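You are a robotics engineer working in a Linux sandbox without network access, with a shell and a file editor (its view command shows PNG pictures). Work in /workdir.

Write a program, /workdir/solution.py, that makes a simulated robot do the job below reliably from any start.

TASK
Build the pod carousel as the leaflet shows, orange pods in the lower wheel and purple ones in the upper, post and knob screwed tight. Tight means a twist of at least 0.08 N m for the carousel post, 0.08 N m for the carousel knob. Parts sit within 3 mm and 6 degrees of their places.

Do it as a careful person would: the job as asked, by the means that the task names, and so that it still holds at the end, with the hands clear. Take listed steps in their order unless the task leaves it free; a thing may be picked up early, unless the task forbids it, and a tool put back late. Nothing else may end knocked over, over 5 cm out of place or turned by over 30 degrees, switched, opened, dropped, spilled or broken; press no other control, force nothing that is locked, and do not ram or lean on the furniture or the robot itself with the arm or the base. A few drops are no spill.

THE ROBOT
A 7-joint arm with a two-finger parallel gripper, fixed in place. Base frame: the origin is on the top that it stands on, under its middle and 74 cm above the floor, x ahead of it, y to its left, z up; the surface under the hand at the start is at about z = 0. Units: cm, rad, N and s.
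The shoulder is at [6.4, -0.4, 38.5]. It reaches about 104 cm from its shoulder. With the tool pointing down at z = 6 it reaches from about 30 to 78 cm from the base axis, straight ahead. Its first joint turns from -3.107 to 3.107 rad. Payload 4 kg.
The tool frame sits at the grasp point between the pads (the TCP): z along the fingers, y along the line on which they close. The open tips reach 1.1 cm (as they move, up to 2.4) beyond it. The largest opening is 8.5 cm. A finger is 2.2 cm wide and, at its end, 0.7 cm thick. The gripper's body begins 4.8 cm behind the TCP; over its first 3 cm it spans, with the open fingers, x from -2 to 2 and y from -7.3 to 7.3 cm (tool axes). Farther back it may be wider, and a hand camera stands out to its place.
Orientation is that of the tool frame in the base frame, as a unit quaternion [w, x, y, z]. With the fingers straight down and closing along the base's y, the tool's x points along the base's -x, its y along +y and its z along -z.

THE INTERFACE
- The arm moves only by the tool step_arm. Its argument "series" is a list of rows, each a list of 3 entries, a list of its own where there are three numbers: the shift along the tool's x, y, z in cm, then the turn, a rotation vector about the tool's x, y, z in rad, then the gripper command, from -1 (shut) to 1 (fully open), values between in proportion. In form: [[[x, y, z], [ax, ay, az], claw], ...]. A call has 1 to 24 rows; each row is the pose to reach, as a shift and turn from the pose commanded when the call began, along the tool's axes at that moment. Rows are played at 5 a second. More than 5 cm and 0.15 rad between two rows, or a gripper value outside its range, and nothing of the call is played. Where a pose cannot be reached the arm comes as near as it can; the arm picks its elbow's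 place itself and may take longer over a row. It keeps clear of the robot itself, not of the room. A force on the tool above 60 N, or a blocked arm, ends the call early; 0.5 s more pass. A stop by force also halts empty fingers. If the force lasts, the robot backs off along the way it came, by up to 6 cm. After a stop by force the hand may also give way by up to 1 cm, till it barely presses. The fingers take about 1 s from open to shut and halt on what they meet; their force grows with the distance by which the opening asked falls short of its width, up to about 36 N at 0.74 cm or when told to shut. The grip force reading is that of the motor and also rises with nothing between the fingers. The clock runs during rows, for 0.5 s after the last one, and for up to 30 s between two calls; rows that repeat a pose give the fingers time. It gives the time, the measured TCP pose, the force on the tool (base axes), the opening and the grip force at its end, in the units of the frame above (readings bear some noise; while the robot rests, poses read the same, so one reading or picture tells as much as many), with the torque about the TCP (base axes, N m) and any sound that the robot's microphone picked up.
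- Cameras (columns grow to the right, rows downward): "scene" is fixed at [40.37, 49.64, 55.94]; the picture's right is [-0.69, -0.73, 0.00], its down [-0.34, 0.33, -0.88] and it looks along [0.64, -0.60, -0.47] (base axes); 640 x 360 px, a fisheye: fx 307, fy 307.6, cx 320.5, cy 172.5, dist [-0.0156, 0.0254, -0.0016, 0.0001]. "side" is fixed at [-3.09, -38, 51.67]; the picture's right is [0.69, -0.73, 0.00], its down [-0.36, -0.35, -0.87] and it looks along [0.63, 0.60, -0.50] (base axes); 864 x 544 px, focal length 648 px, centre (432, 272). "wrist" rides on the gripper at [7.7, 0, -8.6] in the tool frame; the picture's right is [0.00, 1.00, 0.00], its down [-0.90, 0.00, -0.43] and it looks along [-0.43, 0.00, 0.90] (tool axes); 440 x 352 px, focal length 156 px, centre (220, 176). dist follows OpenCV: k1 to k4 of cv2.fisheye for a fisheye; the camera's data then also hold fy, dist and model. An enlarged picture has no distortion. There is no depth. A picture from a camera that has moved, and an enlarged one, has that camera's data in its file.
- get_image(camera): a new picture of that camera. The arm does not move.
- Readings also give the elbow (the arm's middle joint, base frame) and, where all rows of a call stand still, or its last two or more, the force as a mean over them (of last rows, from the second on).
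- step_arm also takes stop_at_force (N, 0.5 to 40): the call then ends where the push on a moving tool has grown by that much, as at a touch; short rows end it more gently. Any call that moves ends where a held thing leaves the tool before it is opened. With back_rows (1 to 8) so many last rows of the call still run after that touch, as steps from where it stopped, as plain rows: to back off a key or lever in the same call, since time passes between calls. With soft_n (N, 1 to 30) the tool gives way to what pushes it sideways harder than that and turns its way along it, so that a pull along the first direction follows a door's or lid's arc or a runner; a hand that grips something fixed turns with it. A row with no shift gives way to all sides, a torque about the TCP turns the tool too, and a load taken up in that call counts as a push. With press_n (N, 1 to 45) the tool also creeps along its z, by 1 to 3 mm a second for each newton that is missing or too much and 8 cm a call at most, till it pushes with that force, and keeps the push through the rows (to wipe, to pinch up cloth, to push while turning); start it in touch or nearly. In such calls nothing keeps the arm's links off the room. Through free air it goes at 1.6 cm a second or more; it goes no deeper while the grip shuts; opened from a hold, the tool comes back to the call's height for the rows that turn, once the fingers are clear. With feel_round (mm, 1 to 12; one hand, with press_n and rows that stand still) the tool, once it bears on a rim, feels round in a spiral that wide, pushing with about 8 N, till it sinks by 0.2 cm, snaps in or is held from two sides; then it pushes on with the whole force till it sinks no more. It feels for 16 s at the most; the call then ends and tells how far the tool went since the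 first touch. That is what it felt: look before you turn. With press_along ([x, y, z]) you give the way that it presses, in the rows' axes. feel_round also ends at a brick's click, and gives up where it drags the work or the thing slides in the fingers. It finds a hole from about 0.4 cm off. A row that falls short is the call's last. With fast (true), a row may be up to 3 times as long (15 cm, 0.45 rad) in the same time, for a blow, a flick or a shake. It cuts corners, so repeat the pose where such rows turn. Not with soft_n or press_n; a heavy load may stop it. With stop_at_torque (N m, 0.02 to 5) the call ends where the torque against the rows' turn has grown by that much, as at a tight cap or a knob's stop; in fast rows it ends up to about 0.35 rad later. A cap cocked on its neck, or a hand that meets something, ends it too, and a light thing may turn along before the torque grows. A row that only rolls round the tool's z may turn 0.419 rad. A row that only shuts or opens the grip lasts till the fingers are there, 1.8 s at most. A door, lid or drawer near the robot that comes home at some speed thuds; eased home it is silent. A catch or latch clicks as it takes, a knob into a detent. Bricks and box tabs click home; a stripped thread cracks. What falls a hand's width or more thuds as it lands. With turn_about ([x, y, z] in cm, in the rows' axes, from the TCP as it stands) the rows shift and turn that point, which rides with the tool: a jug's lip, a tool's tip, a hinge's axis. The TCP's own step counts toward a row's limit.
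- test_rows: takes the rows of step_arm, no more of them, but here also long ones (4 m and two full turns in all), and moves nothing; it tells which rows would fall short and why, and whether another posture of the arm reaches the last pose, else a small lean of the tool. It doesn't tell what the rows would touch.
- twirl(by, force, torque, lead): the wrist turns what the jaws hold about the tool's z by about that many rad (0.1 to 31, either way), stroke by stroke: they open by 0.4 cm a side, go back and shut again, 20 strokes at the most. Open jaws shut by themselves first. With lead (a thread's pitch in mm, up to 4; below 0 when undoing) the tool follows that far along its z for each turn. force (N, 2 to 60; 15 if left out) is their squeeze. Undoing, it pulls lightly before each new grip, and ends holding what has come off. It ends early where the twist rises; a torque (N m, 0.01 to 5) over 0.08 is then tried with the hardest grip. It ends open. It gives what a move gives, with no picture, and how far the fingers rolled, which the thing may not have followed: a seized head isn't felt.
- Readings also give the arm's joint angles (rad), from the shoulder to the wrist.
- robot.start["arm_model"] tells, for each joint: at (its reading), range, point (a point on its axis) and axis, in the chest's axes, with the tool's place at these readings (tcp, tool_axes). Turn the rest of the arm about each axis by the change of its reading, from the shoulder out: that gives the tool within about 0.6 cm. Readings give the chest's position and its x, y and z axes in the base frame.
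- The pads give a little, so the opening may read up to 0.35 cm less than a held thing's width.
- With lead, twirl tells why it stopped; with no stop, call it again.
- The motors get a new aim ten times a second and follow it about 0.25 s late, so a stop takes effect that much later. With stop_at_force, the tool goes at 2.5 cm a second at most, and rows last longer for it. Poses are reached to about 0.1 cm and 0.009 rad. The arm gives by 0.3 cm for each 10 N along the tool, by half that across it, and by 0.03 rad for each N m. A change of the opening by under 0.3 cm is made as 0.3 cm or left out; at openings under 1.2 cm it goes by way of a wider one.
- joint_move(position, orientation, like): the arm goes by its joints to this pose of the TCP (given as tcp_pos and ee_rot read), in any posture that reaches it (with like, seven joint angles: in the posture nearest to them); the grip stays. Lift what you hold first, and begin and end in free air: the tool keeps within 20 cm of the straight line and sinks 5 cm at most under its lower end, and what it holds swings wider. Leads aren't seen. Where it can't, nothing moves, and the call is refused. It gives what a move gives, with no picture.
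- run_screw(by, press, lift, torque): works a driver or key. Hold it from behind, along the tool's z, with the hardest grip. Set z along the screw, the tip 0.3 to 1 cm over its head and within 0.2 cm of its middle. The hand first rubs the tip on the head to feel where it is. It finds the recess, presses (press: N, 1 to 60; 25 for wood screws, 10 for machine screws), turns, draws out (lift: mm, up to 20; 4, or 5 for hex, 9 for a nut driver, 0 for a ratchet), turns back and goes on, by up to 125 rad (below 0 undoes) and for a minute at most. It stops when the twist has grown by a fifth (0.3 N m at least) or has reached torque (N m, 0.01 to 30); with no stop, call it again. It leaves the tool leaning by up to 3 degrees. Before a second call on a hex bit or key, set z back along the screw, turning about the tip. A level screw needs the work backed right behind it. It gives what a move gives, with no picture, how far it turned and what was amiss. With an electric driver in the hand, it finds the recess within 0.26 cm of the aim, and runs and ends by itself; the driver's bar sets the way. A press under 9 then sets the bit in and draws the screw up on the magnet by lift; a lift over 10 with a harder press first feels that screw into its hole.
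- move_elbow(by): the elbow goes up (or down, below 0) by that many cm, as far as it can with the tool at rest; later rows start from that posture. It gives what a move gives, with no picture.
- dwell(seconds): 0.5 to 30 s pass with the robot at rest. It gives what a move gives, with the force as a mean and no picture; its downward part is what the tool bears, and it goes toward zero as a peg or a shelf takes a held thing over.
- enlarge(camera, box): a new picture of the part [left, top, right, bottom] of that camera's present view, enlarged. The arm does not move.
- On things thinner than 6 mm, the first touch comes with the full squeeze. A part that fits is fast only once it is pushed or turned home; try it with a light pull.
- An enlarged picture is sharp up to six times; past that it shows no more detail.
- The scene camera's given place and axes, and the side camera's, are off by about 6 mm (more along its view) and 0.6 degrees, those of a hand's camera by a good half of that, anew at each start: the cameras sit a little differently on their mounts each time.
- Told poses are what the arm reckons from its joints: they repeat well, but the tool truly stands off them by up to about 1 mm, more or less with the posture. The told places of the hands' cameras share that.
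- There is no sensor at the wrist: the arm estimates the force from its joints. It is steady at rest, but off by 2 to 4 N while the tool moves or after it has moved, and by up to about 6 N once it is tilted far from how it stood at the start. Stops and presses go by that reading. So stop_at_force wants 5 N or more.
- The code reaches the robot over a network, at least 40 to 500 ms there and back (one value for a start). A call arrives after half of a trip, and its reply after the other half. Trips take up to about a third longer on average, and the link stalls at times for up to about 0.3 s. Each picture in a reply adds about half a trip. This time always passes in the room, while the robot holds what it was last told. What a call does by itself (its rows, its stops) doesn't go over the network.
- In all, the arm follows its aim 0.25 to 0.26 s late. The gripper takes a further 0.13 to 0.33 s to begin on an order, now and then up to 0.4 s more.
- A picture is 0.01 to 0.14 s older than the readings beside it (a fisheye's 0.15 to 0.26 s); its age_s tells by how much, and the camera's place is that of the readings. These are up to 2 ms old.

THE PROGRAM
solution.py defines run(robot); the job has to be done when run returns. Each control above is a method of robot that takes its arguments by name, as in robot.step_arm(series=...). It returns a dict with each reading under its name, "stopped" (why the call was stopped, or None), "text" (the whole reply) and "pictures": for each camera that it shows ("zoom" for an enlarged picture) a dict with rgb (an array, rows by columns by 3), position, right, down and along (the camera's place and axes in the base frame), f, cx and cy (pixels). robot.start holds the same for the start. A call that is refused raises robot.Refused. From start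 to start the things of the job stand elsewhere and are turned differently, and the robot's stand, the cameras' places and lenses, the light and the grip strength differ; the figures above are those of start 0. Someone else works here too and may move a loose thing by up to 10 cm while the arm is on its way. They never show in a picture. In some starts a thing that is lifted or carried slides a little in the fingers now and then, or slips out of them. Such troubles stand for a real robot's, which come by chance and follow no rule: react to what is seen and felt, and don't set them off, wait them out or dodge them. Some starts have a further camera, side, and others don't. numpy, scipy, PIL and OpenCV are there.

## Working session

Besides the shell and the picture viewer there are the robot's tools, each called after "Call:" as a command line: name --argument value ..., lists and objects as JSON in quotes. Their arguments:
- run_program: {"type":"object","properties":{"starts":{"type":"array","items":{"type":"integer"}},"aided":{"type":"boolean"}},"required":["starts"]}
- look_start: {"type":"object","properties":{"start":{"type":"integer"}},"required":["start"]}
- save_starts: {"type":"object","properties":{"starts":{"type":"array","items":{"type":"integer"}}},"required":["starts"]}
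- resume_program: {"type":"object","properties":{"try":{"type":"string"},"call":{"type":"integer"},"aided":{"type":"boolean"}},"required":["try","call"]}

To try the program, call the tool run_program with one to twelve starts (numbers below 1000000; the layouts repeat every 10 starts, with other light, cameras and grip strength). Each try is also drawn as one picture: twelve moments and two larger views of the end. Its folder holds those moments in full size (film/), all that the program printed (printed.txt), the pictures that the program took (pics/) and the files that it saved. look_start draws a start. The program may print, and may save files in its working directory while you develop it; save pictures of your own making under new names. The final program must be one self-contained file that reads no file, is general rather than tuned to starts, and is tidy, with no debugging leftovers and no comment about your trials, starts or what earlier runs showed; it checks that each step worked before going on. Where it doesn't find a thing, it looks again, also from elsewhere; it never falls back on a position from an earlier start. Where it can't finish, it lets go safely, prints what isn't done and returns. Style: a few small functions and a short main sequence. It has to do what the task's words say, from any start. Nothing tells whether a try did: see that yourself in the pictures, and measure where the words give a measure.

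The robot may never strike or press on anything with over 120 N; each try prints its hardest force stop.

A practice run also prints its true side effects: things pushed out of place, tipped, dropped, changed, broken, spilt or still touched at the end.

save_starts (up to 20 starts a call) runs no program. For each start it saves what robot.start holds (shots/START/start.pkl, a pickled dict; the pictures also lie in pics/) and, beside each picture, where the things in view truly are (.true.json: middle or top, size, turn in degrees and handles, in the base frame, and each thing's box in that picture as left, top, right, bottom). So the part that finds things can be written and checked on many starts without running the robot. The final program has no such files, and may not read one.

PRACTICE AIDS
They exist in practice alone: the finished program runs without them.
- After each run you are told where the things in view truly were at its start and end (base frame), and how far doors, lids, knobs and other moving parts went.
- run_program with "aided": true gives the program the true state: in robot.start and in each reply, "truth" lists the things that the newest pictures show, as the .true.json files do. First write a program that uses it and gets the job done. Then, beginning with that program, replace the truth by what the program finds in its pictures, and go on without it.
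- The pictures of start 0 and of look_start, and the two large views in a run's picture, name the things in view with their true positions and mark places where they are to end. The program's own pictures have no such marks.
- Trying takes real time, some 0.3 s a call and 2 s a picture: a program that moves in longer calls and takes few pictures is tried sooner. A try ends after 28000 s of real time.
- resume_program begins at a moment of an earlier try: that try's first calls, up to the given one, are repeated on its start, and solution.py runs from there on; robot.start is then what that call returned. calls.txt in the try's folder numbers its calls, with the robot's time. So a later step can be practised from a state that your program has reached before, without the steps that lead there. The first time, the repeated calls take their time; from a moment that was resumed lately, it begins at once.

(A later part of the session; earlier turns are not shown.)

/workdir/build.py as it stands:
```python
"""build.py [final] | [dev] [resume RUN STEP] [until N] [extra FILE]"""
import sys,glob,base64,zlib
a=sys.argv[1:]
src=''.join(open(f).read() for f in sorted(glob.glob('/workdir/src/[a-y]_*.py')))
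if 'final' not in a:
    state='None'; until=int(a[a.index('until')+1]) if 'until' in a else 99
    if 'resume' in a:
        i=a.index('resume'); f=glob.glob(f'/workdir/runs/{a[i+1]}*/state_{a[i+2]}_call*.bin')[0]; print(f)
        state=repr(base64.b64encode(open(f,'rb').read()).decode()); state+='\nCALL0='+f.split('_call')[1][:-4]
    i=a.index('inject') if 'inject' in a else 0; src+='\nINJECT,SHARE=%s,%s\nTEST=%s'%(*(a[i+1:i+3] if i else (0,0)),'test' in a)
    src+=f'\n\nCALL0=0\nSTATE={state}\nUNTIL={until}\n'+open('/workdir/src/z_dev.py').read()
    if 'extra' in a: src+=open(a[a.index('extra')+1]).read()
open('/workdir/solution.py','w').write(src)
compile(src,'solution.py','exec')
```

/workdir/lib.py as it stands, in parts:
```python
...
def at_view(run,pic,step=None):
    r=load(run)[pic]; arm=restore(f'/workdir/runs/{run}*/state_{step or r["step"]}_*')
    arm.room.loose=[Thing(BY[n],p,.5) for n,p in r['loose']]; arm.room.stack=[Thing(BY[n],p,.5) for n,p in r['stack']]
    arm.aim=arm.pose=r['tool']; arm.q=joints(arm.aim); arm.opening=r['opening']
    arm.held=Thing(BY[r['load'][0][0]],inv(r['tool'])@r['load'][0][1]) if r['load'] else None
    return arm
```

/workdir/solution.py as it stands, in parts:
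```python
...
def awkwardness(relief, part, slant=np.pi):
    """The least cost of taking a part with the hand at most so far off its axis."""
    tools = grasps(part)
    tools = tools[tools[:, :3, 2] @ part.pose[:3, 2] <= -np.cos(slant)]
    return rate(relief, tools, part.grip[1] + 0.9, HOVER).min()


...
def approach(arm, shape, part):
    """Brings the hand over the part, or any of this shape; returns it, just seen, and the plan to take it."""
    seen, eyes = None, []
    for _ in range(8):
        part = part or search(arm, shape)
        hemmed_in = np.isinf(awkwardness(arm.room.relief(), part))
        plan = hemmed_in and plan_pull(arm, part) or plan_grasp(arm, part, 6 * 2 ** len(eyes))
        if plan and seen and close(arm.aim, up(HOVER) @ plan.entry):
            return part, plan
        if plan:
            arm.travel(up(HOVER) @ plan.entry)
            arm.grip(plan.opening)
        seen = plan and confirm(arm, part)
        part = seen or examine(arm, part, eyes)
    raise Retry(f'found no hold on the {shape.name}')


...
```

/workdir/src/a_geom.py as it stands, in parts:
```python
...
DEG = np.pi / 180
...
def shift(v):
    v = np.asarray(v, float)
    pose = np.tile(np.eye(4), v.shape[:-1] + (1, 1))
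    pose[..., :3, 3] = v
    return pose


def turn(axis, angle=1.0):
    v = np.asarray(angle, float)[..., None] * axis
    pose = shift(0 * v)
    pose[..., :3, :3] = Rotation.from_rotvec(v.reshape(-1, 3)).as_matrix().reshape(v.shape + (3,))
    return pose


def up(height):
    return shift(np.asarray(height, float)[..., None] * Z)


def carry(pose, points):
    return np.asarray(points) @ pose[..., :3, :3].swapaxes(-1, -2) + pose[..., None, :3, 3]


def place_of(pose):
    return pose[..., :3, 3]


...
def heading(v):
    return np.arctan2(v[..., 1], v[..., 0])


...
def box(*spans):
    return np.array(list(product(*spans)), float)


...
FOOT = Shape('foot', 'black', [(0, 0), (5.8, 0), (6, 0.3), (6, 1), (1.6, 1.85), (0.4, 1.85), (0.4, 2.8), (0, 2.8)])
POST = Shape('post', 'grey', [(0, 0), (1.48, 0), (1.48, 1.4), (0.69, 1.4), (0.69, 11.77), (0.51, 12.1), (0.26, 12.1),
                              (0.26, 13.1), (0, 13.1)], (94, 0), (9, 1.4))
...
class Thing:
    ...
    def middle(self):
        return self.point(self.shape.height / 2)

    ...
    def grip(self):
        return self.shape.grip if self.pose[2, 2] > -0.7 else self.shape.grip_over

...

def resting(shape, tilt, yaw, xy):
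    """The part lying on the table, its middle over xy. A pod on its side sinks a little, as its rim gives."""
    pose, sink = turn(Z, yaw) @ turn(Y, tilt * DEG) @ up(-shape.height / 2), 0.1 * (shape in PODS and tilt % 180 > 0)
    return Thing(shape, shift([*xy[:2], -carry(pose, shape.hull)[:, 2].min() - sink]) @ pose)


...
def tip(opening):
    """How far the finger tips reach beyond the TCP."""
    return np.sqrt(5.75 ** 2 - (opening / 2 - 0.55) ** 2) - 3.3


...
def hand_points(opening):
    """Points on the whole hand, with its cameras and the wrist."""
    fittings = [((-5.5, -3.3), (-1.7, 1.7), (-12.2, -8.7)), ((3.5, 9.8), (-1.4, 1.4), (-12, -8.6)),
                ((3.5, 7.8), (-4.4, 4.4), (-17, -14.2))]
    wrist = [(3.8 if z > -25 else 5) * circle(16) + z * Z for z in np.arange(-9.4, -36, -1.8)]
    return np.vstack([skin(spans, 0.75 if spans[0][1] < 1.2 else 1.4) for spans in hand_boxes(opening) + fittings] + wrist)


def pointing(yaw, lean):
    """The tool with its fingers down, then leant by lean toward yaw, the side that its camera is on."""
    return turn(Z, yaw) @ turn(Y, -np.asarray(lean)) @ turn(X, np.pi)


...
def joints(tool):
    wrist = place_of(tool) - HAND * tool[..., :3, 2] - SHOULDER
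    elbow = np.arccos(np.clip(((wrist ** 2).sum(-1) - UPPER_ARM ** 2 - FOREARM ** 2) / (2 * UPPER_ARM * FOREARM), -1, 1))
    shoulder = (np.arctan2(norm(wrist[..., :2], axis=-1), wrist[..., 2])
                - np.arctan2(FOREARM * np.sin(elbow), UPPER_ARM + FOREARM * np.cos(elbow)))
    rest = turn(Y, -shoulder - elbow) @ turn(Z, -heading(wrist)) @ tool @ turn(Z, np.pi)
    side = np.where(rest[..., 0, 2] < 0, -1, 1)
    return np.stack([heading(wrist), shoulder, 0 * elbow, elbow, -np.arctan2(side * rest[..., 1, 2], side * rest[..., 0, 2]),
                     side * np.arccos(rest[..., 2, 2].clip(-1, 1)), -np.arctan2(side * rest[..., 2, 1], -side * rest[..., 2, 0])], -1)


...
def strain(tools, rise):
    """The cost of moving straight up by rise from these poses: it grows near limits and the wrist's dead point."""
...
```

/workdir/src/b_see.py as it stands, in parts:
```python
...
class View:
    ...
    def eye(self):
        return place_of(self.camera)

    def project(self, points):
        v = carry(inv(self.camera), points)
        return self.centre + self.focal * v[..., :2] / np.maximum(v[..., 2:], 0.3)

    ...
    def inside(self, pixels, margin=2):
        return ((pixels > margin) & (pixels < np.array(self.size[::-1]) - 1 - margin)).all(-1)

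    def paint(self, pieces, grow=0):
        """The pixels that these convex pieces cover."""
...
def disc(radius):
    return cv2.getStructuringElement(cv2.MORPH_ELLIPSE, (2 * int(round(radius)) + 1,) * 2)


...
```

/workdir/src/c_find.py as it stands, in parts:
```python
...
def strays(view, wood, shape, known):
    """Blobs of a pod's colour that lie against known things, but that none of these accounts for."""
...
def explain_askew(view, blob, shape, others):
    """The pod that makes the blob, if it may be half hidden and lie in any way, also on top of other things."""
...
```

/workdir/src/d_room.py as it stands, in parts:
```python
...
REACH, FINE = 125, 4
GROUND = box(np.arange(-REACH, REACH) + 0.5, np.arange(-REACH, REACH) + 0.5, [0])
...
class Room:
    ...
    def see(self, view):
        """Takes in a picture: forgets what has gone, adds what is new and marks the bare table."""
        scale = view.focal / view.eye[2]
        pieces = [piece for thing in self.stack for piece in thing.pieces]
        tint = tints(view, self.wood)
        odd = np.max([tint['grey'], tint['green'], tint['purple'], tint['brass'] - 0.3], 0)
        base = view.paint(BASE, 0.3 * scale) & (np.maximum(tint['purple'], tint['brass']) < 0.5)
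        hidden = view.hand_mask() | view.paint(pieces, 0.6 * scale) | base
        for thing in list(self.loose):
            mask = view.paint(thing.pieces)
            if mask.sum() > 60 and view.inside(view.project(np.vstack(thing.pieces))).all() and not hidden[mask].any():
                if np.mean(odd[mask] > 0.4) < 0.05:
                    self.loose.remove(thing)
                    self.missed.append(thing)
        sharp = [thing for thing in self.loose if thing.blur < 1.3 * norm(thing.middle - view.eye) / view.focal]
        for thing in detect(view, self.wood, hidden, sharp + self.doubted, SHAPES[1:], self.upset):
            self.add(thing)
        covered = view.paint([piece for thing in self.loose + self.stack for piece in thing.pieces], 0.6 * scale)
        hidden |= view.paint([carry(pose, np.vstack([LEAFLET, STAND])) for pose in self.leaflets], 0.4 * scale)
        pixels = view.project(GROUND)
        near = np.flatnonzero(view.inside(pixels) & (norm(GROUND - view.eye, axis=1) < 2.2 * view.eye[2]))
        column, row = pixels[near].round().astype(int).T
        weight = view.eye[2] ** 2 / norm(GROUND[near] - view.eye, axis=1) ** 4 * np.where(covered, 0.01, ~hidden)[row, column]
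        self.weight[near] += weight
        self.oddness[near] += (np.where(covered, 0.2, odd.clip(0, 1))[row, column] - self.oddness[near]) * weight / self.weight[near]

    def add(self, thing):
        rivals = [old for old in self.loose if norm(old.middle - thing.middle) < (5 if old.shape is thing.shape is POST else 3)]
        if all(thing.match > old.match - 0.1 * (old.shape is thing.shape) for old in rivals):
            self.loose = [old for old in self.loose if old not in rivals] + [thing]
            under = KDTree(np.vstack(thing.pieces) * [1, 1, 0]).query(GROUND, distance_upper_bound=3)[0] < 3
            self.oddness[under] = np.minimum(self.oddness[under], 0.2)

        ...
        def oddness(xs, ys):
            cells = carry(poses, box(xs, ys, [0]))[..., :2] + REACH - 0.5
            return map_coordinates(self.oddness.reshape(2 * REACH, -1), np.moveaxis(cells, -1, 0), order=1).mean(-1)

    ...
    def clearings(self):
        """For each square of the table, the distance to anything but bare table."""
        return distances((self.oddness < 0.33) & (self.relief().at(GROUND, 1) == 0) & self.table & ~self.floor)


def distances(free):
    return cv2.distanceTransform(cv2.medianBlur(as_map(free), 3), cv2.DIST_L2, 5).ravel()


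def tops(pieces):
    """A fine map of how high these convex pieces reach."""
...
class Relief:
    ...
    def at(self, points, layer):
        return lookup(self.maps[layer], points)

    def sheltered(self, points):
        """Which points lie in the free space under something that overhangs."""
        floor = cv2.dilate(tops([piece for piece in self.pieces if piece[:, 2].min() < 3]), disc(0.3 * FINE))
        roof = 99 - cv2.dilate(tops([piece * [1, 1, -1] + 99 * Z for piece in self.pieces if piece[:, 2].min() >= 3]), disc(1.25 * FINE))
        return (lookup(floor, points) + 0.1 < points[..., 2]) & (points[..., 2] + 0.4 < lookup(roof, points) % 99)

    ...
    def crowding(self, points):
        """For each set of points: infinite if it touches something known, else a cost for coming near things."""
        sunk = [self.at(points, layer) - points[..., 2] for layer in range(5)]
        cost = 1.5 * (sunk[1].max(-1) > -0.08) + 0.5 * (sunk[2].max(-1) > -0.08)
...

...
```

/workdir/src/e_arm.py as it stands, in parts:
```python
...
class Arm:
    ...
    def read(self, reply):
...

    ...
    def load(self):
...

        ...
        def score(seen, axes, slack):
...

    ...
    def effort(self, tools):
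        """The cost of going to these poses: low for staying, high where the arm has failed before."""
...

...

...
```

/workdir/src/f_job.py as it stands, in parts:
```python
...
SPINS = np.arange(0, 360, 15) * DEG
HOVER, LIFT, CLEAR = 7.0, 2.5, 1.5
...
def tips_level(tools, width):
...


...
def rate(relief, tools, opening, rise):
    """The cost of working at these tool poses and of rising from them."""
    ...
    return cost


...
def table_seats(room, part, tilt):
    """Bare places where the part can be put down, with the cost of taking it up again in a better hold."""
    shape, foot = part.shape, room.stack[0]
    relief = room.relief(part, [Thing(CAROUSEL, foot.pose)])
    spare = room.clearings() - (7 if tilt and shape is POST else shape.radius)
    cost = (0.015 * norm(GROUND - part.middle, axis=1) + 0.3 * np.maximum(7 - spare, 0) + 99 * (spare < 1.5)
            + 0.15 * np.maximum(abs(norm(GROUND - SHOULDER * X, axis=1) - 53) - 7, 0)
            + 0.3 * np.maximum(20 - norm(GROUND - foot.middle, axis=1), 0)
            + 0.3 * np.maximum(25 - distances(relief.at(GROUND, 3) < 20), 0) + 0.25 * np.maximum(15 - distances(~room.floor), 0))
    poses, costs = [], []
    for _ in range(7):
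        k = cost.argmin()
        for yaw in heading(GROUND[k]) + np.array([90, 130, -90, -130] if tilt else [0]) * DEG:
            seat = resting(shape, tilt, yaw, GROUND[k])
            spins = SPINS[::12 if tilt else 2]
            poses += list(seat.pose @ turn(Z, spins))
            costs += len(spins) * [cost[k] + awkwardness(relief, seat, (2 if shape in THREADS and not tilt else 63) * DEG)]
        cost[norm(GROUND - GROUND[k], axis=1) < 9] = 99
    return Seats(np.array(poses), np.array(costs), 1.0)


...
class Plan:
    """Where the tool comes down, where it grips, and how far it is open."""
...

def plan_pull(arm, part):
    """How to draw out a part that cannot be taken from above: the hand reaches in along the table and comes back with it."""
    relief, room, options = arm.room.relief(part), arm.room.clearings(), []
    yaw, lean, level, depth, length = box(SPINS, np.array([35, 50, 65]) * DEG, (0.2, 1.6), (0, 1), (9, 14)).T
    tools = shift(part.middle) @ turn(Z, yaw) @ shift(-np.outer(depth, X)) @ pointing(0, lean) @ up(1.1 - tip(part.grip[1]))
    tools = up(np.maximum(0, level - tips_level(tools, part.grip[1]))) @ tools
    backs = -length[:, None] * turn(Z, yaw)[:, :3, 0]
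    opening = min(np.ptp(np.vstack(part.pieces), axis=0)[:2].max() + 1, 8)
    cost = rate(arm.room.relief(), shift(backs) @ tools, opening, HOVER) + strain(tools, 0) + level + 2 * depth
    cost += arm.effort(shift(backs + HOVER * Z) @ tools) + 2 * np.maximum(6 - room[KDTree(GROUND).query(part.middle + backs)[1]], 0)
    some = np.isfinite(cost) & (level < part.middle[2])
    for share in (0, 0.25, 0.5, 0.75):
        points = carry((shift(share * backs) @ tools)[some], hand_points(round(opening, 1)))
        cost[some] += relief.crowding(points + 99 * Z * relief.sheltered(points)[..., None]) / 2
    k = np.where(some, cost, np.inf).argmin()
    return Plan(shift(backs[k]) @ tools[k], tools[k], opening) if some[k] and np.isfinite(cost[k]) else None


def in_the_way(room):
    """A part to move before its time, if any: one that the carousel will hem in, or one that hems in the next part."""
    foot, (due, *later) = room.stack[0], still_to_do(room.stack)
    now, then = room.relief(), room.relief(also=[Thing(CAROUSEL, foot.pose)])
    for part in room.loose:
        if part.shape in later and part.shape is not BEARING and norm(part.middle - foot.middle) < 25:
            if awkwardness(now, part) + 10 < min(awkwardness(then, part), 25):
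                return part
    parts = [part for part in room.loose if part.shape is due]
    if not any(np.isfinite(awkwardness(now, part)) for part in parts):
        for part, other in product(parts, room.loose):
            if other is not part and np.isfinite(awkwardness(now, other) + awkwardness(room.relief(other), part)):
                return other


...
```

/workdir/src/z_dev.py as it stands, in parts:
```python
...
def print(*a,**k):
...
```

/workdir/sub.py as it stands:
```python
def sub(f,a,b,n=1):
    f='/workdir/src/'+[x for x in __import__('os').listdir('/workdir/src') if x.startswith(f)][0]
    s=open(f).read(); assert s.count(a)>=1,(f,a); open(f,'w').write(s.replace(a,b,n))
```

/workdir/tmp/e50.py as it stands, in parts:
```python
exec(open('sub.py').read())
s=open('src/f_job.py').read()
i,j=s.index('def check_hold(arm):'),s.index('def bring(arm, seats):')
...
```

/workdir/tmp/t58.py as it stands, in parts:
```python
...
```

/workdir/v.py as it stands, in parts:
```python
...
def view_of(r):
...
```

```bash
cd /workdir && export OMP_NUM_THREADS=1 && cat > tmp/t59.py <<'E'
exec(open('/workdir/lib.py').read())
run,p,step='020_start103',119,6
arm=at_view(run,p,step); r=load(run)[p]; v=view_of(r); room=arm.room; room.table=room.table>0; room.floor=room.floor>0; arm.failed=[]
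room.loose=[t for t in room.loose if t.shape is not ORANGE]
part=explain_askew(v,strays(v,r['wood'],ORANGE,room.stack)[0],ORANGE,room.stack); room.add(part)
print(part.middle,part.pose[:3,2],[ (t.shape.name[:3],t.middle.round(1)) for t in room.loose+room.stack], [p[:3,3] for p in room.leaflets])
relief, room_, options = arm.room.relief(part), arm.room.clearings(), []
yaw, lean, level, depth, length = box(SPINS, np.array([35, 50, 65]) * DEG, (0.2, 1.6), (0, 1), (9, 14)).T
tools = shift(part.middle) @ turn(Z, yaw) @ shift(-np.outer(depth, X)) @ pointing(0, lean) @ up(1.1 - tip(part.grip[1]))
tools = up(np.maximum(0, level - tips_level(tools, part.grip[1]))) @ tools
backs = -length[:, None] * turn(Z, yaw)[:, :3, 0]
opening = min(np.ptp(np.vstack(part.pieces), axis=0)[:2].max() + 1, 8); print(opening)
c1=rate(arm.room.relief(), shift(backs) @ tools, opening, HOVER); c2=strain(tools,0); c0=strain(shift(backs)@tools,HOVER)
points = carry(tools, hand_points(round(opening, 1)))
c3=relief.crowding(points + 99 * Z * relief.sheltered(points)[..., None])
for y in np.unique(yaw):
    m=yaw==y
    print('%4.0f'%(y/DEG),'entry strain',np.isfinite(c0[m]).sum(),'entry',np.isfinite(c1[m]).sum(),'strain',np.isfinite(c2[m]).sum(),'crowd',np.isfinite(c3[m]).sum(),'all',np.isfinite(c1+c2+c3)[m].sum())
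E
python tmp/t59.py
```

```text
[58.069 26.135  2.102] [-0.45   0.882  0.139] [('pur', array([24.8, 15. ,  2.2])), ('pur', array([29.6, 24.6,  2.2])), ('pur', array([ 35.6, -17.7,   2.2])), ('pur', array([25.2,  2.4,  2.2])), ('sle', array([ 33.4, -10.1,   2.2])), ('kno', array([65.3, 47. ,  1.5])), ('ora', array([58.1, 26.1,  2.1])), ('foo', array([52.1, 20.7,  1.4])), ('pos', array([52.1, 20.7,  8.4])), ('bea', array([52.1, 20.7,  3.9])), ('whe', array([52.1, 20.7,  5.7])), ('ora', array([55.9, 16.8,  7. ])), ('ora', array([48.2, 24.7,  7. ]))] [array([66.445,  2.613,  0.   ])]
6.940161501840887
   0 entry strain 24 entry 7 strain 24 crowd 0 all 0
  15 entry strain 16 entry 2 strain 24 crowd 0 all 0
  30 entry strain 8 entry 0 strain 24 crowd 0 all 0
  45 entry strain 22 entry 10 strain 24 crowd 0 all 0
  60 entry strain 24 entry 0 strain 24 crowd 0 all 0
  75 entry strain 24 entry 12 strain 24 crowd 0 all 0
  90 entry strain 24 entry 8 strain 24 crowd 0 all 0
 105 entry strain 24 entry 4 strain 24 crowd 0 all 0
 120 entry strain 12 entry 6 strain 24 crowd 0 all 0
 135 entry strain 2 entry 2 strain 16 crowd 0 all 0
 150 entry strain 0 entry 0 strain 8 crowd 0 all 0
 165 entry strain 0 entry 0 strain 0 crowd 0 all 0
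 180 entry strain 0 entry 0 strain 0 crowd 12 all 0
 195 entry strain 0 entry 0 strain 0 crowd 24 all 0
 210 entry strain 0 entry 0 strain 0 crowd 24 all 0
 225 entry strain 0 entry 0 strain 0 crowd 24 all 0
 240 entry strain 0 entry 0 strain 0 crowd 24 all 0
 255 entry strain 0 entry 0 strain 4 crowd 16 all 0
 270 entry strain 0 entry 0 strain 8 crowd 4 all 0
 285 entry strain 4 entry 4 strain 16 crowd 0 all 0
 300 entry strain 20 entry 20 strain 24 crowd 0 all 0
 315 entry strain 24 entry 24 strain 24 crowd 0 all 0
 330 entry strain 24 entry 12 strain 24 crowd 0 all 0
 345 entry strain 13 entry 5 strain 24 crowd 0 all 0
```

```bash
cd /workdir && export OMP_NUM_THREADS=1 && cat > tmp/e1.py <<'E'
exec(open('sub.py').read())
s=open('src/f_job.py').read()
a=s.index('def plan_pull'); b=s.index('def in_the_way')
new='''def plan_pull(arm, part):
    """How to draw out a part that cannot be taken from above: the hand reaches in along the table and comes back with it."""
    room, width, relief = arm.room, part.grip[1], arm.room.relief(part)
    leans = np.array([-20, -8, 8, 20, 35, 50, 65]) * DEG
    yaw, lean, level, depth, length = box(SPINS, leans, (0.2, 1.6), (0, 0.8, 1.5), (5, 9, 14)).T
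    outward = -np.sign(lean)[:, None] * turn(Z, yaw)[:, :3, 0]
    tools = shift(part.middle + depth[:, None] * outward) @ pointing(yaw, lean) @ up(1.1 - tip(width))
    tools, backs = up(np.maximum(0, level - tips_level(tools, width))) @ tools, length[:, None] * outward
    opening = min(np.ptp(np.vstack(part.pieces), axis=0)[:2].max() + 1, 8)
    cost = np.where((level < part.middle[2]) & (depth < 0.35 * width), strain(tools, 0) + level + 2 * depth + 15 / length, np.inf)
    cost += 2 * np.maximum(6 - room.clearings()[KDTree(GROUND).query(part.middle + backs)[1]], 0)
    for share in (0, 0.25, 0.5, 0.75):
        some = np.isfinite(cost)
        points = carry((shift(share * backs) @ tools)[some], hand_points(round(opening, 1)))
        cost[some] += relief.crowding(points + 99 * Z * relief.sheltered(points)[..., None]) / 2
    entries, some = shift(backs) @ tools, np.isfinite(cost)
    if some.any():
        cost[some] += rate(room.relief(), entries[some], opening, HOVER) + arm.effort(up(HOVER) @ entries[some])
    k = cost.argmin()
    return Plan(entries[k], tools[k], opening) if np.isfinite(cost[k]) else None


'''
open('src/f_job.py','w').write(s[:a]+new+s[b:])
E
python tmp/e1.py && time python tmp/t58.py && time python tmp/t44.py 1
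```

```text
020_start103 [58.069 26.135  2.102] [-0.45   0.882  0.139] False foot [52.062 20.733  1.4  ] awk inf pull ('[58.2 26.2  3.1] yaw45 lean-8', array([58.172, 26.238,  3.136]), array([64.536, 32.602,  3.136]), np.float64(6.940161501840887)) grasp None
020_start103 [57.856 26.246  2.102] [-0.4    0.906  0.139] False foot [52.062 20.733  1.4  ] awk inf pull ('[58.  26.3  3.1] yaw45 lean-8', array([57.959, 26.348,  3.136]), array([64.323, 32.712,  3.136]), np.float64(6.841029741049237)) grasp None
020_start106 [46.934 13.529  7.687] [-0.578 -0.778 -0.248] True foot [50.279 16.666  1.4  ] awk 2.109612459315156 pull ('[46.6 12.4  8.7] yaw75 lean20', array([46.635, 12.411,  8.669]), array([43.011, -1.112,  8.669]), np.float64(7.149743092142755)) grasp ('[45.8 12.   8.2] yaw53 lean30', array([45.762, 11.951,  8.222]), np.float64(6.4))
020_start105 [ 16.365 -56.685   7.53 ] [ 0.966  0.004 -0.259] True foot [ 15.994 -51.312   1.4  ] awk inf pull ('[ 16.5 -56.8   8.6] yaw150 lean8', array([ 16.491, -56.758,   8.564]), array([ 28.615, -63.758,   8.564]), np.float64(6.38535839615697)) grasp ('[ 18.3 -56.9   8. ] yaw0 lean-30', array([ 18.327, -56.866,   8.028]), np.float64(6.4))
[('pur', [36.0, -22.0]), ('pur', [46.0, -29.0]), ('pur', [44.0, -16.0]), ('pur', [65.0, -38.0]), ('sle', [70.0, -21.0]), ('whe', [42.0, 14.0]), ('ora', [22.0, 1.0]), ('ora', [16.0, 16.0]), ('kno', [28.0, 5.0]), ('foo', [40.0, -4.0])]
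ora [ 7.6 20.1  2.2] [0. 0. 1.] awk inf [ 8.1 20.9  2.7] yaw-120 lean65 from [15. 33.] o6.0 0.5s
ora [ 9.  17.   2.2] [0. 0. 1.] awk inf [11.3 17.   2.9] yaw180 lean50 from [25. 17.] o6.0 0.3s
ora [ 3.  19.   2.2] [0. 0. 1.] awk inf [ 4.2 21.1  2.7] yaw-120 lean65 from [11. 33.] o6.0 0.3s
ora [12.  14.   2.2] [0. 0. 1.] awk inf [12.6 14.   4. ] yaw180 lean35 from [27. 14.] o6.0 0.4s
ora [13.  -9.   2.2] [0. 0. 1.] awk inf [13.6 -9.   4. ] yaw180 lean35 from [28. -9.] o6.0 0.7s
ora [ 10.  -12.    2.2] [0. 0. 1.] awk inf [ 10.7 -12.4   2.9] yaw150 lean50 from [ 23. -19.] o6.0 0.7s
ora [14.5  0.   2.2] [0. 0. 1.] awk 2.9 None 0.0s
ora [13.8  4.   2.1] [-1.   0.   0.1] awk inf [14.5  4.6  2.5] yaw-135 lean65 from [21. 11.] o6.0 0.4s
ora [11.6 -8.6  2.1] [-0.6  0.8  0.1] awk inf [12.  -9.4  2.5] yaw119 lean65 from [ 19. -22.] o7.1 0.5s
ora [14.1 -3.1  2.1] [ 0.8 -0.6  0.1] awk inf [16.1 -2.6  3. ] yaw-165 lean35 from [25. -0.] o7.1 0.5s
ora [ 6.9 12.6  2.1] [0.9 0.5 0.1] awk inf None 0.2s
ora [13.4  5.3  2.1] [-0.8 -0.5  0.1] awk inf [14.2  5.5  3.8] yaw-165 lean50 from [23.  8.] o7.0 0.4s
ora [ 9.1 11.1  2.1] [0.4 0.9 0.1] awk inf [11.4 11.1  2.8] yaw180 lean50 from [20. 11.] o6.9 0.3s
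ora [14.2 -2.5  2.1] [-0.1  1.   0.1] awk inf [16.2 -2.   3. ] yaw-165 lean35 from [25.  0.] o6.0 0.4s
ora [14.  -3.5  2.1] [ 0.9 -0.5  0.1] awk 9.6 None 0.0s
ora [11.3 -8.9  2.1] [ 0.3 -0.9  0.1] awk inf [11.8 -9.7  2.5] yaw119 lean65 from [ 19. -22.] o6.6 0.5s
ora [12.7 -6.8  2.1] [-0.4 -0.9  0.1] awk inf [13.6 -8.3  2.5] yaw119 lean65 from [ 21. -20.] o6.8 0.5s
ora [ 9.2 11.1  2.1] [ 0.9 -0.5  0.1] awk inf [10.8 11.1  2.8] yaw180 lean50 from [20. 11.] o7.0 0.3s
ora [14.1  3.   2.1] [-1.  -0.1  0.1] awk inf [14.8  3.4  3.8] yaw-150 lean50 from [23.  8.] o6.1 0.4s
ora [ 2.4 14.2  2.1] [-0.9  0.3  0.1] awk inf None 0.2s
ora [13.5  5.   2.1] [ 0.5 -0.9  0.1] awk inf [14.3  5.2  3.8] yaw-165 lean50 from [23.  8.] o7.0 0.4s
ora [ 35.5 -11.    2.1] [-1.   0.2  0.1] awk inf [ 34.8 -11.4   2.8] yaw29 lean50 from [ 23. -18.] o6.3 1.1s
bea [47.7 -3.   0.6] [0. 0. 1.] awk inf [48.1 -3.1  2.7] yaw-14 lean-20 from [62. -7.] o4.7 0.4s
kno [45.4  1.6  1.5] [-0.2  1.   0.2] awk inf [46.4  2.2  2.8] yaw-149 lean20 from [54.  7.] o6.3 0.4s
sle [45.7  1.2  1.3] [-0.9  0.5  0. ] awk inf [46.6  2.1  2.8] yaw-135 lean20 from [53.  8.] o6.1 0.3s
ora [31.5 -6.2  2.2] [ 0.  0. -1.] awk inf [30.7 -7.7  2.9] yaw59 lean50 from [ 24. -20.] o6.0 0.8s
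ora [47.8 -5.9  2.1] [-0.9 -0.4  0.1] awk inf [47.9 -5.9  3.1] yaw-14 lean-8 from [ 61. -10.] o6.8 1.4s
bea [44.8  2.3  0.6] [0. 0. 1.] awk inf [45.7  3.2  2.7] yaw-135 lean20 from [52. 10.] o4.8 0.4s
kno [46.3  0.4  1.5] [ 0.1 -1.   0.2] awk inf [47.1  1.3  2.8] yaw-135 lean20 from [53.  8.] o6.2 0.4s
sle [35.7  2.9  1.3] [1.  0.1 0. ] awk inf None 0.2s
ora [48.3 -3.2  2.2] [-0.  0. -1.] awk 2.1 None 0.0s
real	0m22.000s
user	0m19.178s
sys	0m2.816s

real	0m14.700s
user	0m12.650s
sys	0m2.036s
```

```bash
cd /workdir && cat > tmp/e2.py <<'E'
exec(open('sub.py').read())
sub('f',"""        hemmed_in = np.isinf(awkwardness(arm.room.relief(), part))
""","""        hemmed_in = np.isinf(awkwardness(arm.room.relief(), part)) and (len(eyes) > 2 or not part.askew)
""")
E
python tmp/e2.py && python build.py final && awk 'length>125 {print FILENAME": "FNR": "length}' src/[a-f]*.py | wc -l && awk 'length>130 {print FILENAME": "FNR": "length": "$0}' src/[a-f]*.py; python - <<'E'
import ast
src=open('/workdir/solution.py').read(); t=ast.parse(src)
names=[n.id for n in ast.walk(t) if isinstance(n,ast.Name) and isinstance(n.ctx,ast.Load)]+[n.attr for n in ast.walk(t) if isinstance(n,ast.Attribute)]
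for n in ast.walk(t):
    if isinstance(n,(ast.Import,ast.ImportFrom)):
        for a in n.names:
            if (a.asname or a.name) not in names: print('unused import',a.name)
    if isinstance(n,(ast.FunctionDef,ast.ClassDef)) and n.name not in names: print('unused',n.name)
for f in ast.walk(t):
    if isinstance(f,ast.FunctionDef):
        st={n.id for n in ast.walk(f) if isinstance(n,ast.Name) and isinstance(n.ctx,ast.Store)}|{a.arg for a in f.args.args}
        ld={n.id for n in ast.walk(f) if isinstance(n,ast.Name) and isinstance(n.ctx,ast.Load)}
        u=st-ld-{'_','self'}
        if u: print(f.name,u)
for n in t.body:
    if isinstance(n,ast.Assign):
        for x in ast.walk(n):
            if isinstance(x,ast.Name) and isinstance(x.ctx,ast.Store) and x.id not in names: print('unused const',x.id)
E
```

```text
15
src/a_geom.py: 223: 134:     return [(x, (side * y[0], side * y[1]), z) for side in (-1, 1) for x, y, z in finger] + [((-1.9, 1.9), (-3.7, 3.7), (-9.3, -4.8))]
src/a_geom.py: 260: 134:                      side * np.arccos(rest[..., 2, 2].clip(-1, 1)), -np.arctan2(side * rest[..., 2, 1], -side * rest[..., 2, 0])], -1)
src/c_find.py: 59: 136:         if scale < (1.8 if shape is FOOT else 4) or not (0.15 if shape.colour == 'grey' else 0.3) < blob.sum() / (mask.sum() + 1) < 1.6:
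src/c_find.py: 118: 152:     seed = binary_fill_holes(tint > (1.05 if shape is ORANGE else 0.6)) & ~view.paint([piece for thing in alike for piece in thing.pieces], 0.3 * scale)
src/d_room.py: 53: 133:         self.oddness[near] += (np.where(covered, 0.2, odd.clip(0, 1))[row, column] - self.oddness[near]) * weight / self.weight[near]
src/d_room.py: 159: 137:         roof = 99 - cv2.dilate(tops([piece * [1, 1, -1] + 99 * Z for piece in self.pieces if piece[:, 2].min() >= 3]), disc(1.25 * FINE))
unused run
unused __init__
unused __init__
unused __init__
unused __init__
unused __init__
```

```bash
cd /workdir && grep -n "for piece in thing.pieces" src/[a-f]*.py | cut -c1-190; echo; awk 'length>125 {print FILENAME": "FNR": "$0}' src/[a-f]*.py
```

```text
src/c_find.py:118:    seed = binary_fill_holes(tint > (1.05 if shape is ORANGE else 0.6)) & ~view.paint([piece for thing in alike for piece in thing.pieces], 0.3 * scale)
src/c_find.py:119:    near = view.paint([piece for thing in known for piece in thing.pieces], 0.5 * scale)
src/c_find.py:126:    centre, hidden = long_axis(blob)[0], view.paint([piece for thing in others for piece in thing.pieces]) | view.hand_mask()
src/d_room.py:32:        pieces = [piece for thing in self.stack for piece in thing.pieces]
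src/d_room.py:46:        covered = view.paint([piece for thing in self.loose + self.stack for piece in thing.pieces], 0.6 * scale)
src/d_room.py:115:        pieces = [piece for thing in [*self.loose, *self.stack, *also] if thing is not without for piece in thing.pieces]
src/e_arm.py:154:        points = carry(inv(self.pose @ LENS @ self.mount), np.vstack([piece for thing in things for piece in thing.pieces]))

src/a_geom.py: 223:     return [(x, (side * y[0], side * y[1]), z) for side in (-1, 1) for x, y, z in finger] + [((-1.9, 1.9), (-3.7, 3.7), (-9.3, -4.8))]
src/a_geom.py: 260:                      side * np.arccos(rest[..., 2, 2].clip(-1, 1)), -np.arctan2(side * rest[..., 2, 1], -side * rest[..., 2, 0])], -1)
src/c_find.py: 59:         if scale < (1.8 if shape is FOOT else 4) or not (0.15 if shape.colour == 'grey' else 0.3) < blob.sum() / (mask.sum() + 1) < 1.6:
src/c_find.py: 76:         slacks, axes = (2.5 if thing.lying and thing.shape is POST else 1, 1, 0, 0, 0, spin), turn(Z, heading(thing.pose[:3, 2]))
src/c_find.py: 94:     seeds = [(tint['green'] > 0.5, ['green']), (tint['purple'] > 0.5, ['purple']), (tint['brass'] > 0.6, ['orange', 'brass']),
src/c_find.py: 118:     seed = binary_fill_holes(tint > (1.05 if shape is ORANGE else 0.6)) & ~view.paint([piece for thing in alike for piece in thing.pieces], 0.3 * scale)
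src/d_room.py: 51:         weight = view.eye[2] ** 2 / norm(GROUND[near] - view.eye, axis=1) ** 4 * np.where(covered, 0.01, ~hidden)[row, column]
src/d_room.py: 53:         self.oddness[near] += (np.where(covered, 0.2, odd.clip(0, 1))[row, column] - self.oddness[near]) * weight / self.weight[near]
src/d_room.py: 56:         rivals = [old for old in self.loose if norm(old.middle - thing.middle) < (5 if old.shape is thing.shape is POST else 3)]
src/d_room.py: 72:         """Takes in views all round; outlines the table and, beyond its edge near the robot, the floor, where no wall stands."""
src/d_room.py: 159:         roof = 99 - cv2.dilate(tops([piece * [1, 1, -1] + 99 * Z for piece in self.pieces if piece[:, 2].min() >= 3]), disc(1.25 * FINE))
src/e_arm.py: 181:                 if (result := score(seen, move @ axes, [0.06, 0.02, 0.06, 0.015 * pod, 0.02, spin])) > max(best, still + 0.08):
src/f_job.py: 344:             + 0.3 * np.maximum(25 - distances(relief.at(GROUND, 3) < 20), 0) + 0.25 * np.maximum(15 - distances(~room.floor), 0))
src/f_job.py: 381:     costs = np.where(costs < limit, costs + arm.effort(up(HOVER) @ tools) + 0.1 * norm(place_of(tools) - part.middle, axis=1),
src/f_job.py: 407:     cost = np.where((level < part.middle[2]) & (depth < 0.35 * width), strain(tools, 0) + level + 2 * depth + 15 / length, np.inf)
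```

```bash
cd /workdir && export OMP_NUM_THREADS=1 && cp -r src tmp/src_pre_tidy && cat > tmp/e3.py <<'E'
exec(open('sub.py').read())
sub('a','''def resting(shape''','''def pieces_of(things):
    return [piece for thing in things for piece in thing.pieces]


def resting(shape''')
sub('a',"""    return [(x, (side * y[0], side * y[1]), z) for side in (-1, 1) for x, y, z in finger] + [((-1.9, 1.9), (-3.7, 3.7), (-9.3, -4.8))]
""","""    palm = ((-1.9, 1.9), (-3.7, 3.7), (-9.3, -4.8))
    return [(x, (side * y[0], side * y[1]), z) for side in (-1, 1) for x, y, z in finger] + [palm]
""")
sub('a',"""    return np.stack([heading(wrist), shoulder, 0 * elbow, elbow, -np.arctan2(side * rest[..., 1, 2], side * rest[..., 0, 2]),
                     side * np.arccos(rest[..., 2, 2].clip(-1, 1)), -np.arctan2(side * rest[..., 2, 1], -side * rest[..., 2, 0])], -1)
""","""    roll, bend = -np.arctan2(side * rest[..., 1, 2], side * rest[..., 0, 2]), side * np.arccos(rest[..., 2, 2].clip(-1, 1))
    twist = -np.arctan2(side * rest[..., 2, 1], -side * rest[..., 2, 0])
    return np.stack([heading(wrist), shoulder, 0 * elbow, elbow, roll, bend, twist], -1)
""")
sub('c',"""        if scale < (1.8 if shape is FOOT else 4) or not (0.15 if shape.colour == 'grey' else 0.3) < blob.sum() / (mask.sum() + 1) < 1.6:
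""","""        filled = blob.sum() / (mask.sum() + 1)
        if scale < (1.8 if shape is FOOT else 4) or not (0.15 if shape.colour == 'grey' else 0.3) < filled < 1.6:
""")
sub('c',"""        slacks, axes = (2.5 if thing.lying and thing.shape is POST else 1, 1, 0, 0, 0, spin), turn(Z, heading(thing.pose[:3, 2]))
""","""        lengthwise = 2.5 if thing.lying and thing.shape is POST else 1
        slacks, axes = (lengthwise, 1, 0, 0, 0, spin), turn(Z, heading(thing.pose[:3, 2]))
""")
sub('c',"""    seeds = [(tint['green'] > 0.5, ['green']), (tint['purple'] > 0.5, ['purple']), (tint['brass'] > 0.6, ['orange', 'brass']),
             (plain & dark & (tint['grey'] > 0.5), ['black']), (plain & (tint['grey'] > 0.7), ['black', 'grey']),
             (plain & (tint['grey'] > 0.35), ['grey'])]
""","""    seeds = [(tint['green'] > 0.5, ['green']), (tint['purple'] > 0.5, ['purple']),
             (tint['brass'] > 0.6, ['orange', 'brass']), (plain & dark & (tint['grey'] > 0.5), ['black']),
             (plain & (tint['grey'] > 0.7), ['black', 'grey']), (plain & (tint['grey'] > 0.35), ['grey'])]
""")
sub('c',"view.paint([piece for thing in alike for piece in thing.pieces], 0.3 * scale)","view.paint(pieces_of(alike), 0.3 * scale)")
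sub('c',"view.paint([piece for thing in known for piece in thing.pieces], 0.5 * scale)","view.paint(pieces_of(known), 0.5 * scale)")
sub('c',"view.paint([piece for thing in others for piece in thing.pieces])","view.paint(pieces_of(others))")
sub('d',"""        pieces = [piece for thing in self.stack for piece in thing.pieces]
""","")
sub('d',"view.paint(pieces, 0.6 * scale) | base","view.paint(pieces_of(self.stack), 0.6 * scale) | base")
sub('d',"view.paint([piece for thing in self.loose + self.stack for piece in thing.pieces], 0.6 * scale)","view.paint(pieces_of(self.loose + self.stack), 0.6 * scale)")
sub('d',"pieces = [piece for thing in [*self.loose, *self.stack, *also] if thing is not without for piece in thing.pieces]","pieces = pieces_of(thing for thing in [*self.loose, *self.stack, *also] if thing is not without)")
sub('e',"np.vstack([piece for thing in things for piece in thing.pieces])","np.vstack(pieces_of(things))")
sub('d',"""        pixels = view.project(GROUND)
        near = np.flatnonzero(view.inside(pixels) & (norm(GROUND - view.eye, axis=1) < 2.2 * view.eye[2]))
        column, row = pixels[near].round().astype(int).T
        weight = view.eye[2] ** 2 / norm(GROUND[near] - view.eye, axis=1) ** 4 * np.where(covered, 0.01, ~hidden)[row, column]
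        self.weight[near] += weight
        self.oddness[near] += (np.where(covered, 0.2, odd.clip(0, 1))[row, column] - self.oddness[near]) * weight / self.weight[near]
""","""        self.mark(view, np.where(covered, 0.2, odd.clip(0, 1)), np.where(covered, 0.01, ~hidden))

    def mark(self, view, odd, trust):
        \"\"\"Blends into the map how unlike the table each pixel is; near and trusted pixels count most.\"\"\"
        pixels, distance = view.project(GROUND), norm(GROUND - view.eye, axis=1)
        near = np.flatnonzero(view.inside(pixels) & (distance < 2.2 * view.eye[2]))
        column, row = pixels[near].round().astype(int).T
        weight = view.eye[2] ** 2 / distance[near] ** 4 * trust[row, column]
        self.weight[near] += weight
        self.oddness[near] += (odd[row, column] - self.oddness[near]) * weight / self.weight[near]
""")
sub('d',"""        rivals = [old for old in self.loose if norm(old.middle - thing.middle) < (5 if old.shape is thing.shape is POST else 3)]
""","""        rivals = [old for old in self.loose
                  if norm(old.middle - thing.middle) < (5 if old.shape is thing.shape is POST else 3)]
""")
sub('d','''"""Takes in views all round; outlines the table and, beyond its edge near the robot, the floor, where no wall stands."""''','''"""Takes in views all round; outlines the table, and the open floor beyond its edge near the robot."""''')
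sub('d',"""        roof = 99 - cv2.dilate(tops([piece * [1, 1, -1] + 99 * Z for piece in self.pieces if piece[:, 2].min() >= 3]), disc(1.25 * FINE))
""","""        hanging = [piece * [1, 1, -1] + 99 * Z for piece in self.pieces if piece[:, 2].min() >= 3]
        roof = 99 - cv2.dilate(tops(hanging), disc(1.25 * FINE))
""")
sub('e',"""                if (result := score(seen, move @ axes, [0.06, 0.02, 0.06, 0.015 * pod, 0.02, spin])) > max(best, still + 0.08):
""","""                result = score(seen, move @ axes, [0.06, 0.02, 0.06, 0.015 * pod, 0.02, spin])
                if result > max(best, still + 0.08):
""")
sub('f',"""            + 0.3 * np.maximum(20 - norm(GROUND - foot.middle, axis=1), 0)
            + 0.3 * np.maximum(25 - distances(relief.at(GROUND, 3) < 20), 0) + 0.25 * np.maximum(15 - distances(~room.floor), 0))
""","""            + 0.3 * np.maximum(20 - norm(GROUND - foot.middle, axis=1), 0)
            + 0.3 * np.maximum(25 - distances(relief.at(GROUND, 3) < 20), 0)
            + 0.25 * np.maximum(15 - distances(~room.floor), 0))
""")
sub('f',"""    costs = np.where(costs < limit, costs + arm.effort(up(HOVER) @ tools) + 0.1 * norm(place_of(tools) - part.middle, axis=1),
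                     np.inf)
""","""    costs[costs >= limit] = np.inf
    costs += arm.effort(up(HOVER) @ tools) + 0.1 * norm(place_of(tools) - part.middle, axis=1)
""")
sub('f',"""    cost = np.where((level < part.middle[2]) & (depth < 0.35 * width), strain(tools, 0) + level + 2 * depth + 15 / length, np.inf)
""","""    cost = strain(tools, 0) + level + 2 * depth + 15 / length
    cost[(level >= part.middle[2]) | (depth > 0.35 * width)] = np.inf
""")
E
python tmp/e3.py && python build.py final && awk 'length>125 {print FILENAME": "FNR": "$0}' src/[a-f]*.py; time python tmp/t58.py | cut -c1-250; time python tmp/t11.py 21 22 24 25 26 27 29 2>&1 | tail -30 | cut -c1-200
```

```text
020_start103 [58.069 26.135  2.102] [-0.45   0.882  0.139] False foot [52.062 20.733  1.4  ] awk inf pull ('[58.2 26.2  3.1] yaw45 lean-8', array([58.172, 26.238,  3.136]), array([64.536, 32.602,  3.136]), np.float64(6.940161501840887)) grasp None
020_start103 [57.856 26.246  2.102] [-0.4    0.906  0.139] False foot [52.062 20.733  1.4  ] awk inf pull ('[58.  26.3  3.1] yaw45 lean-8', array([57.959, 26.348,  3.136]), array([64.323, 32.712,  3.136]), np.float64(6.841029741049237)) grasp None
020_start106 [46.934 13.529  7.687] [-0.578 -0.778 -0.248] True foot [50.279 16.666  1.4  ] awk 2.109612459315156 pull ('[46.6 12.4  8.7] yaw75 lean20', array([46.635, 12.411,  8.669]), array([43.011, -1.112,  8.669]), np.float64(7.149743092142755)) 
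020_start105 [ 16.365 -56.685   7.53 ] [ 0.966  0.004 -0.259] True foot [ 15.994 -51.312   1.4  ] awk inf pull ('[ 16.5 -56.8   8.6] yaw150 lean8', array([ 16.491, -56.758,   8.564]), array([ 28.615, -63.758,   8.564]), np.float64(6.38535839615697)) 
21 16 
22 16 po* r35 y-130 l-30 ro11 7.7/2.6
24 16 
25 18 
26 16 be r89 y-38 l55 ro0 22.6/0.6
27 16 EARLY kn* r51 y9 l-15 ro0 0.7/1.7
29 17 kn* r28 y139 l-5 ro-23 13.2/3.6
real	0m19.271s
user	0m16.747s
sys	0m2.519s

real	1m47.752s
user	1m34.207s
sys	0m13.499s
```

```bash
cd /workdir && python build.py dev inject 0.15 50 && cp -r src tmp/src_022 && df -h /workdir | tail -1
```

```text
/dev/vda        252G  2.3G   79G   3% /
```

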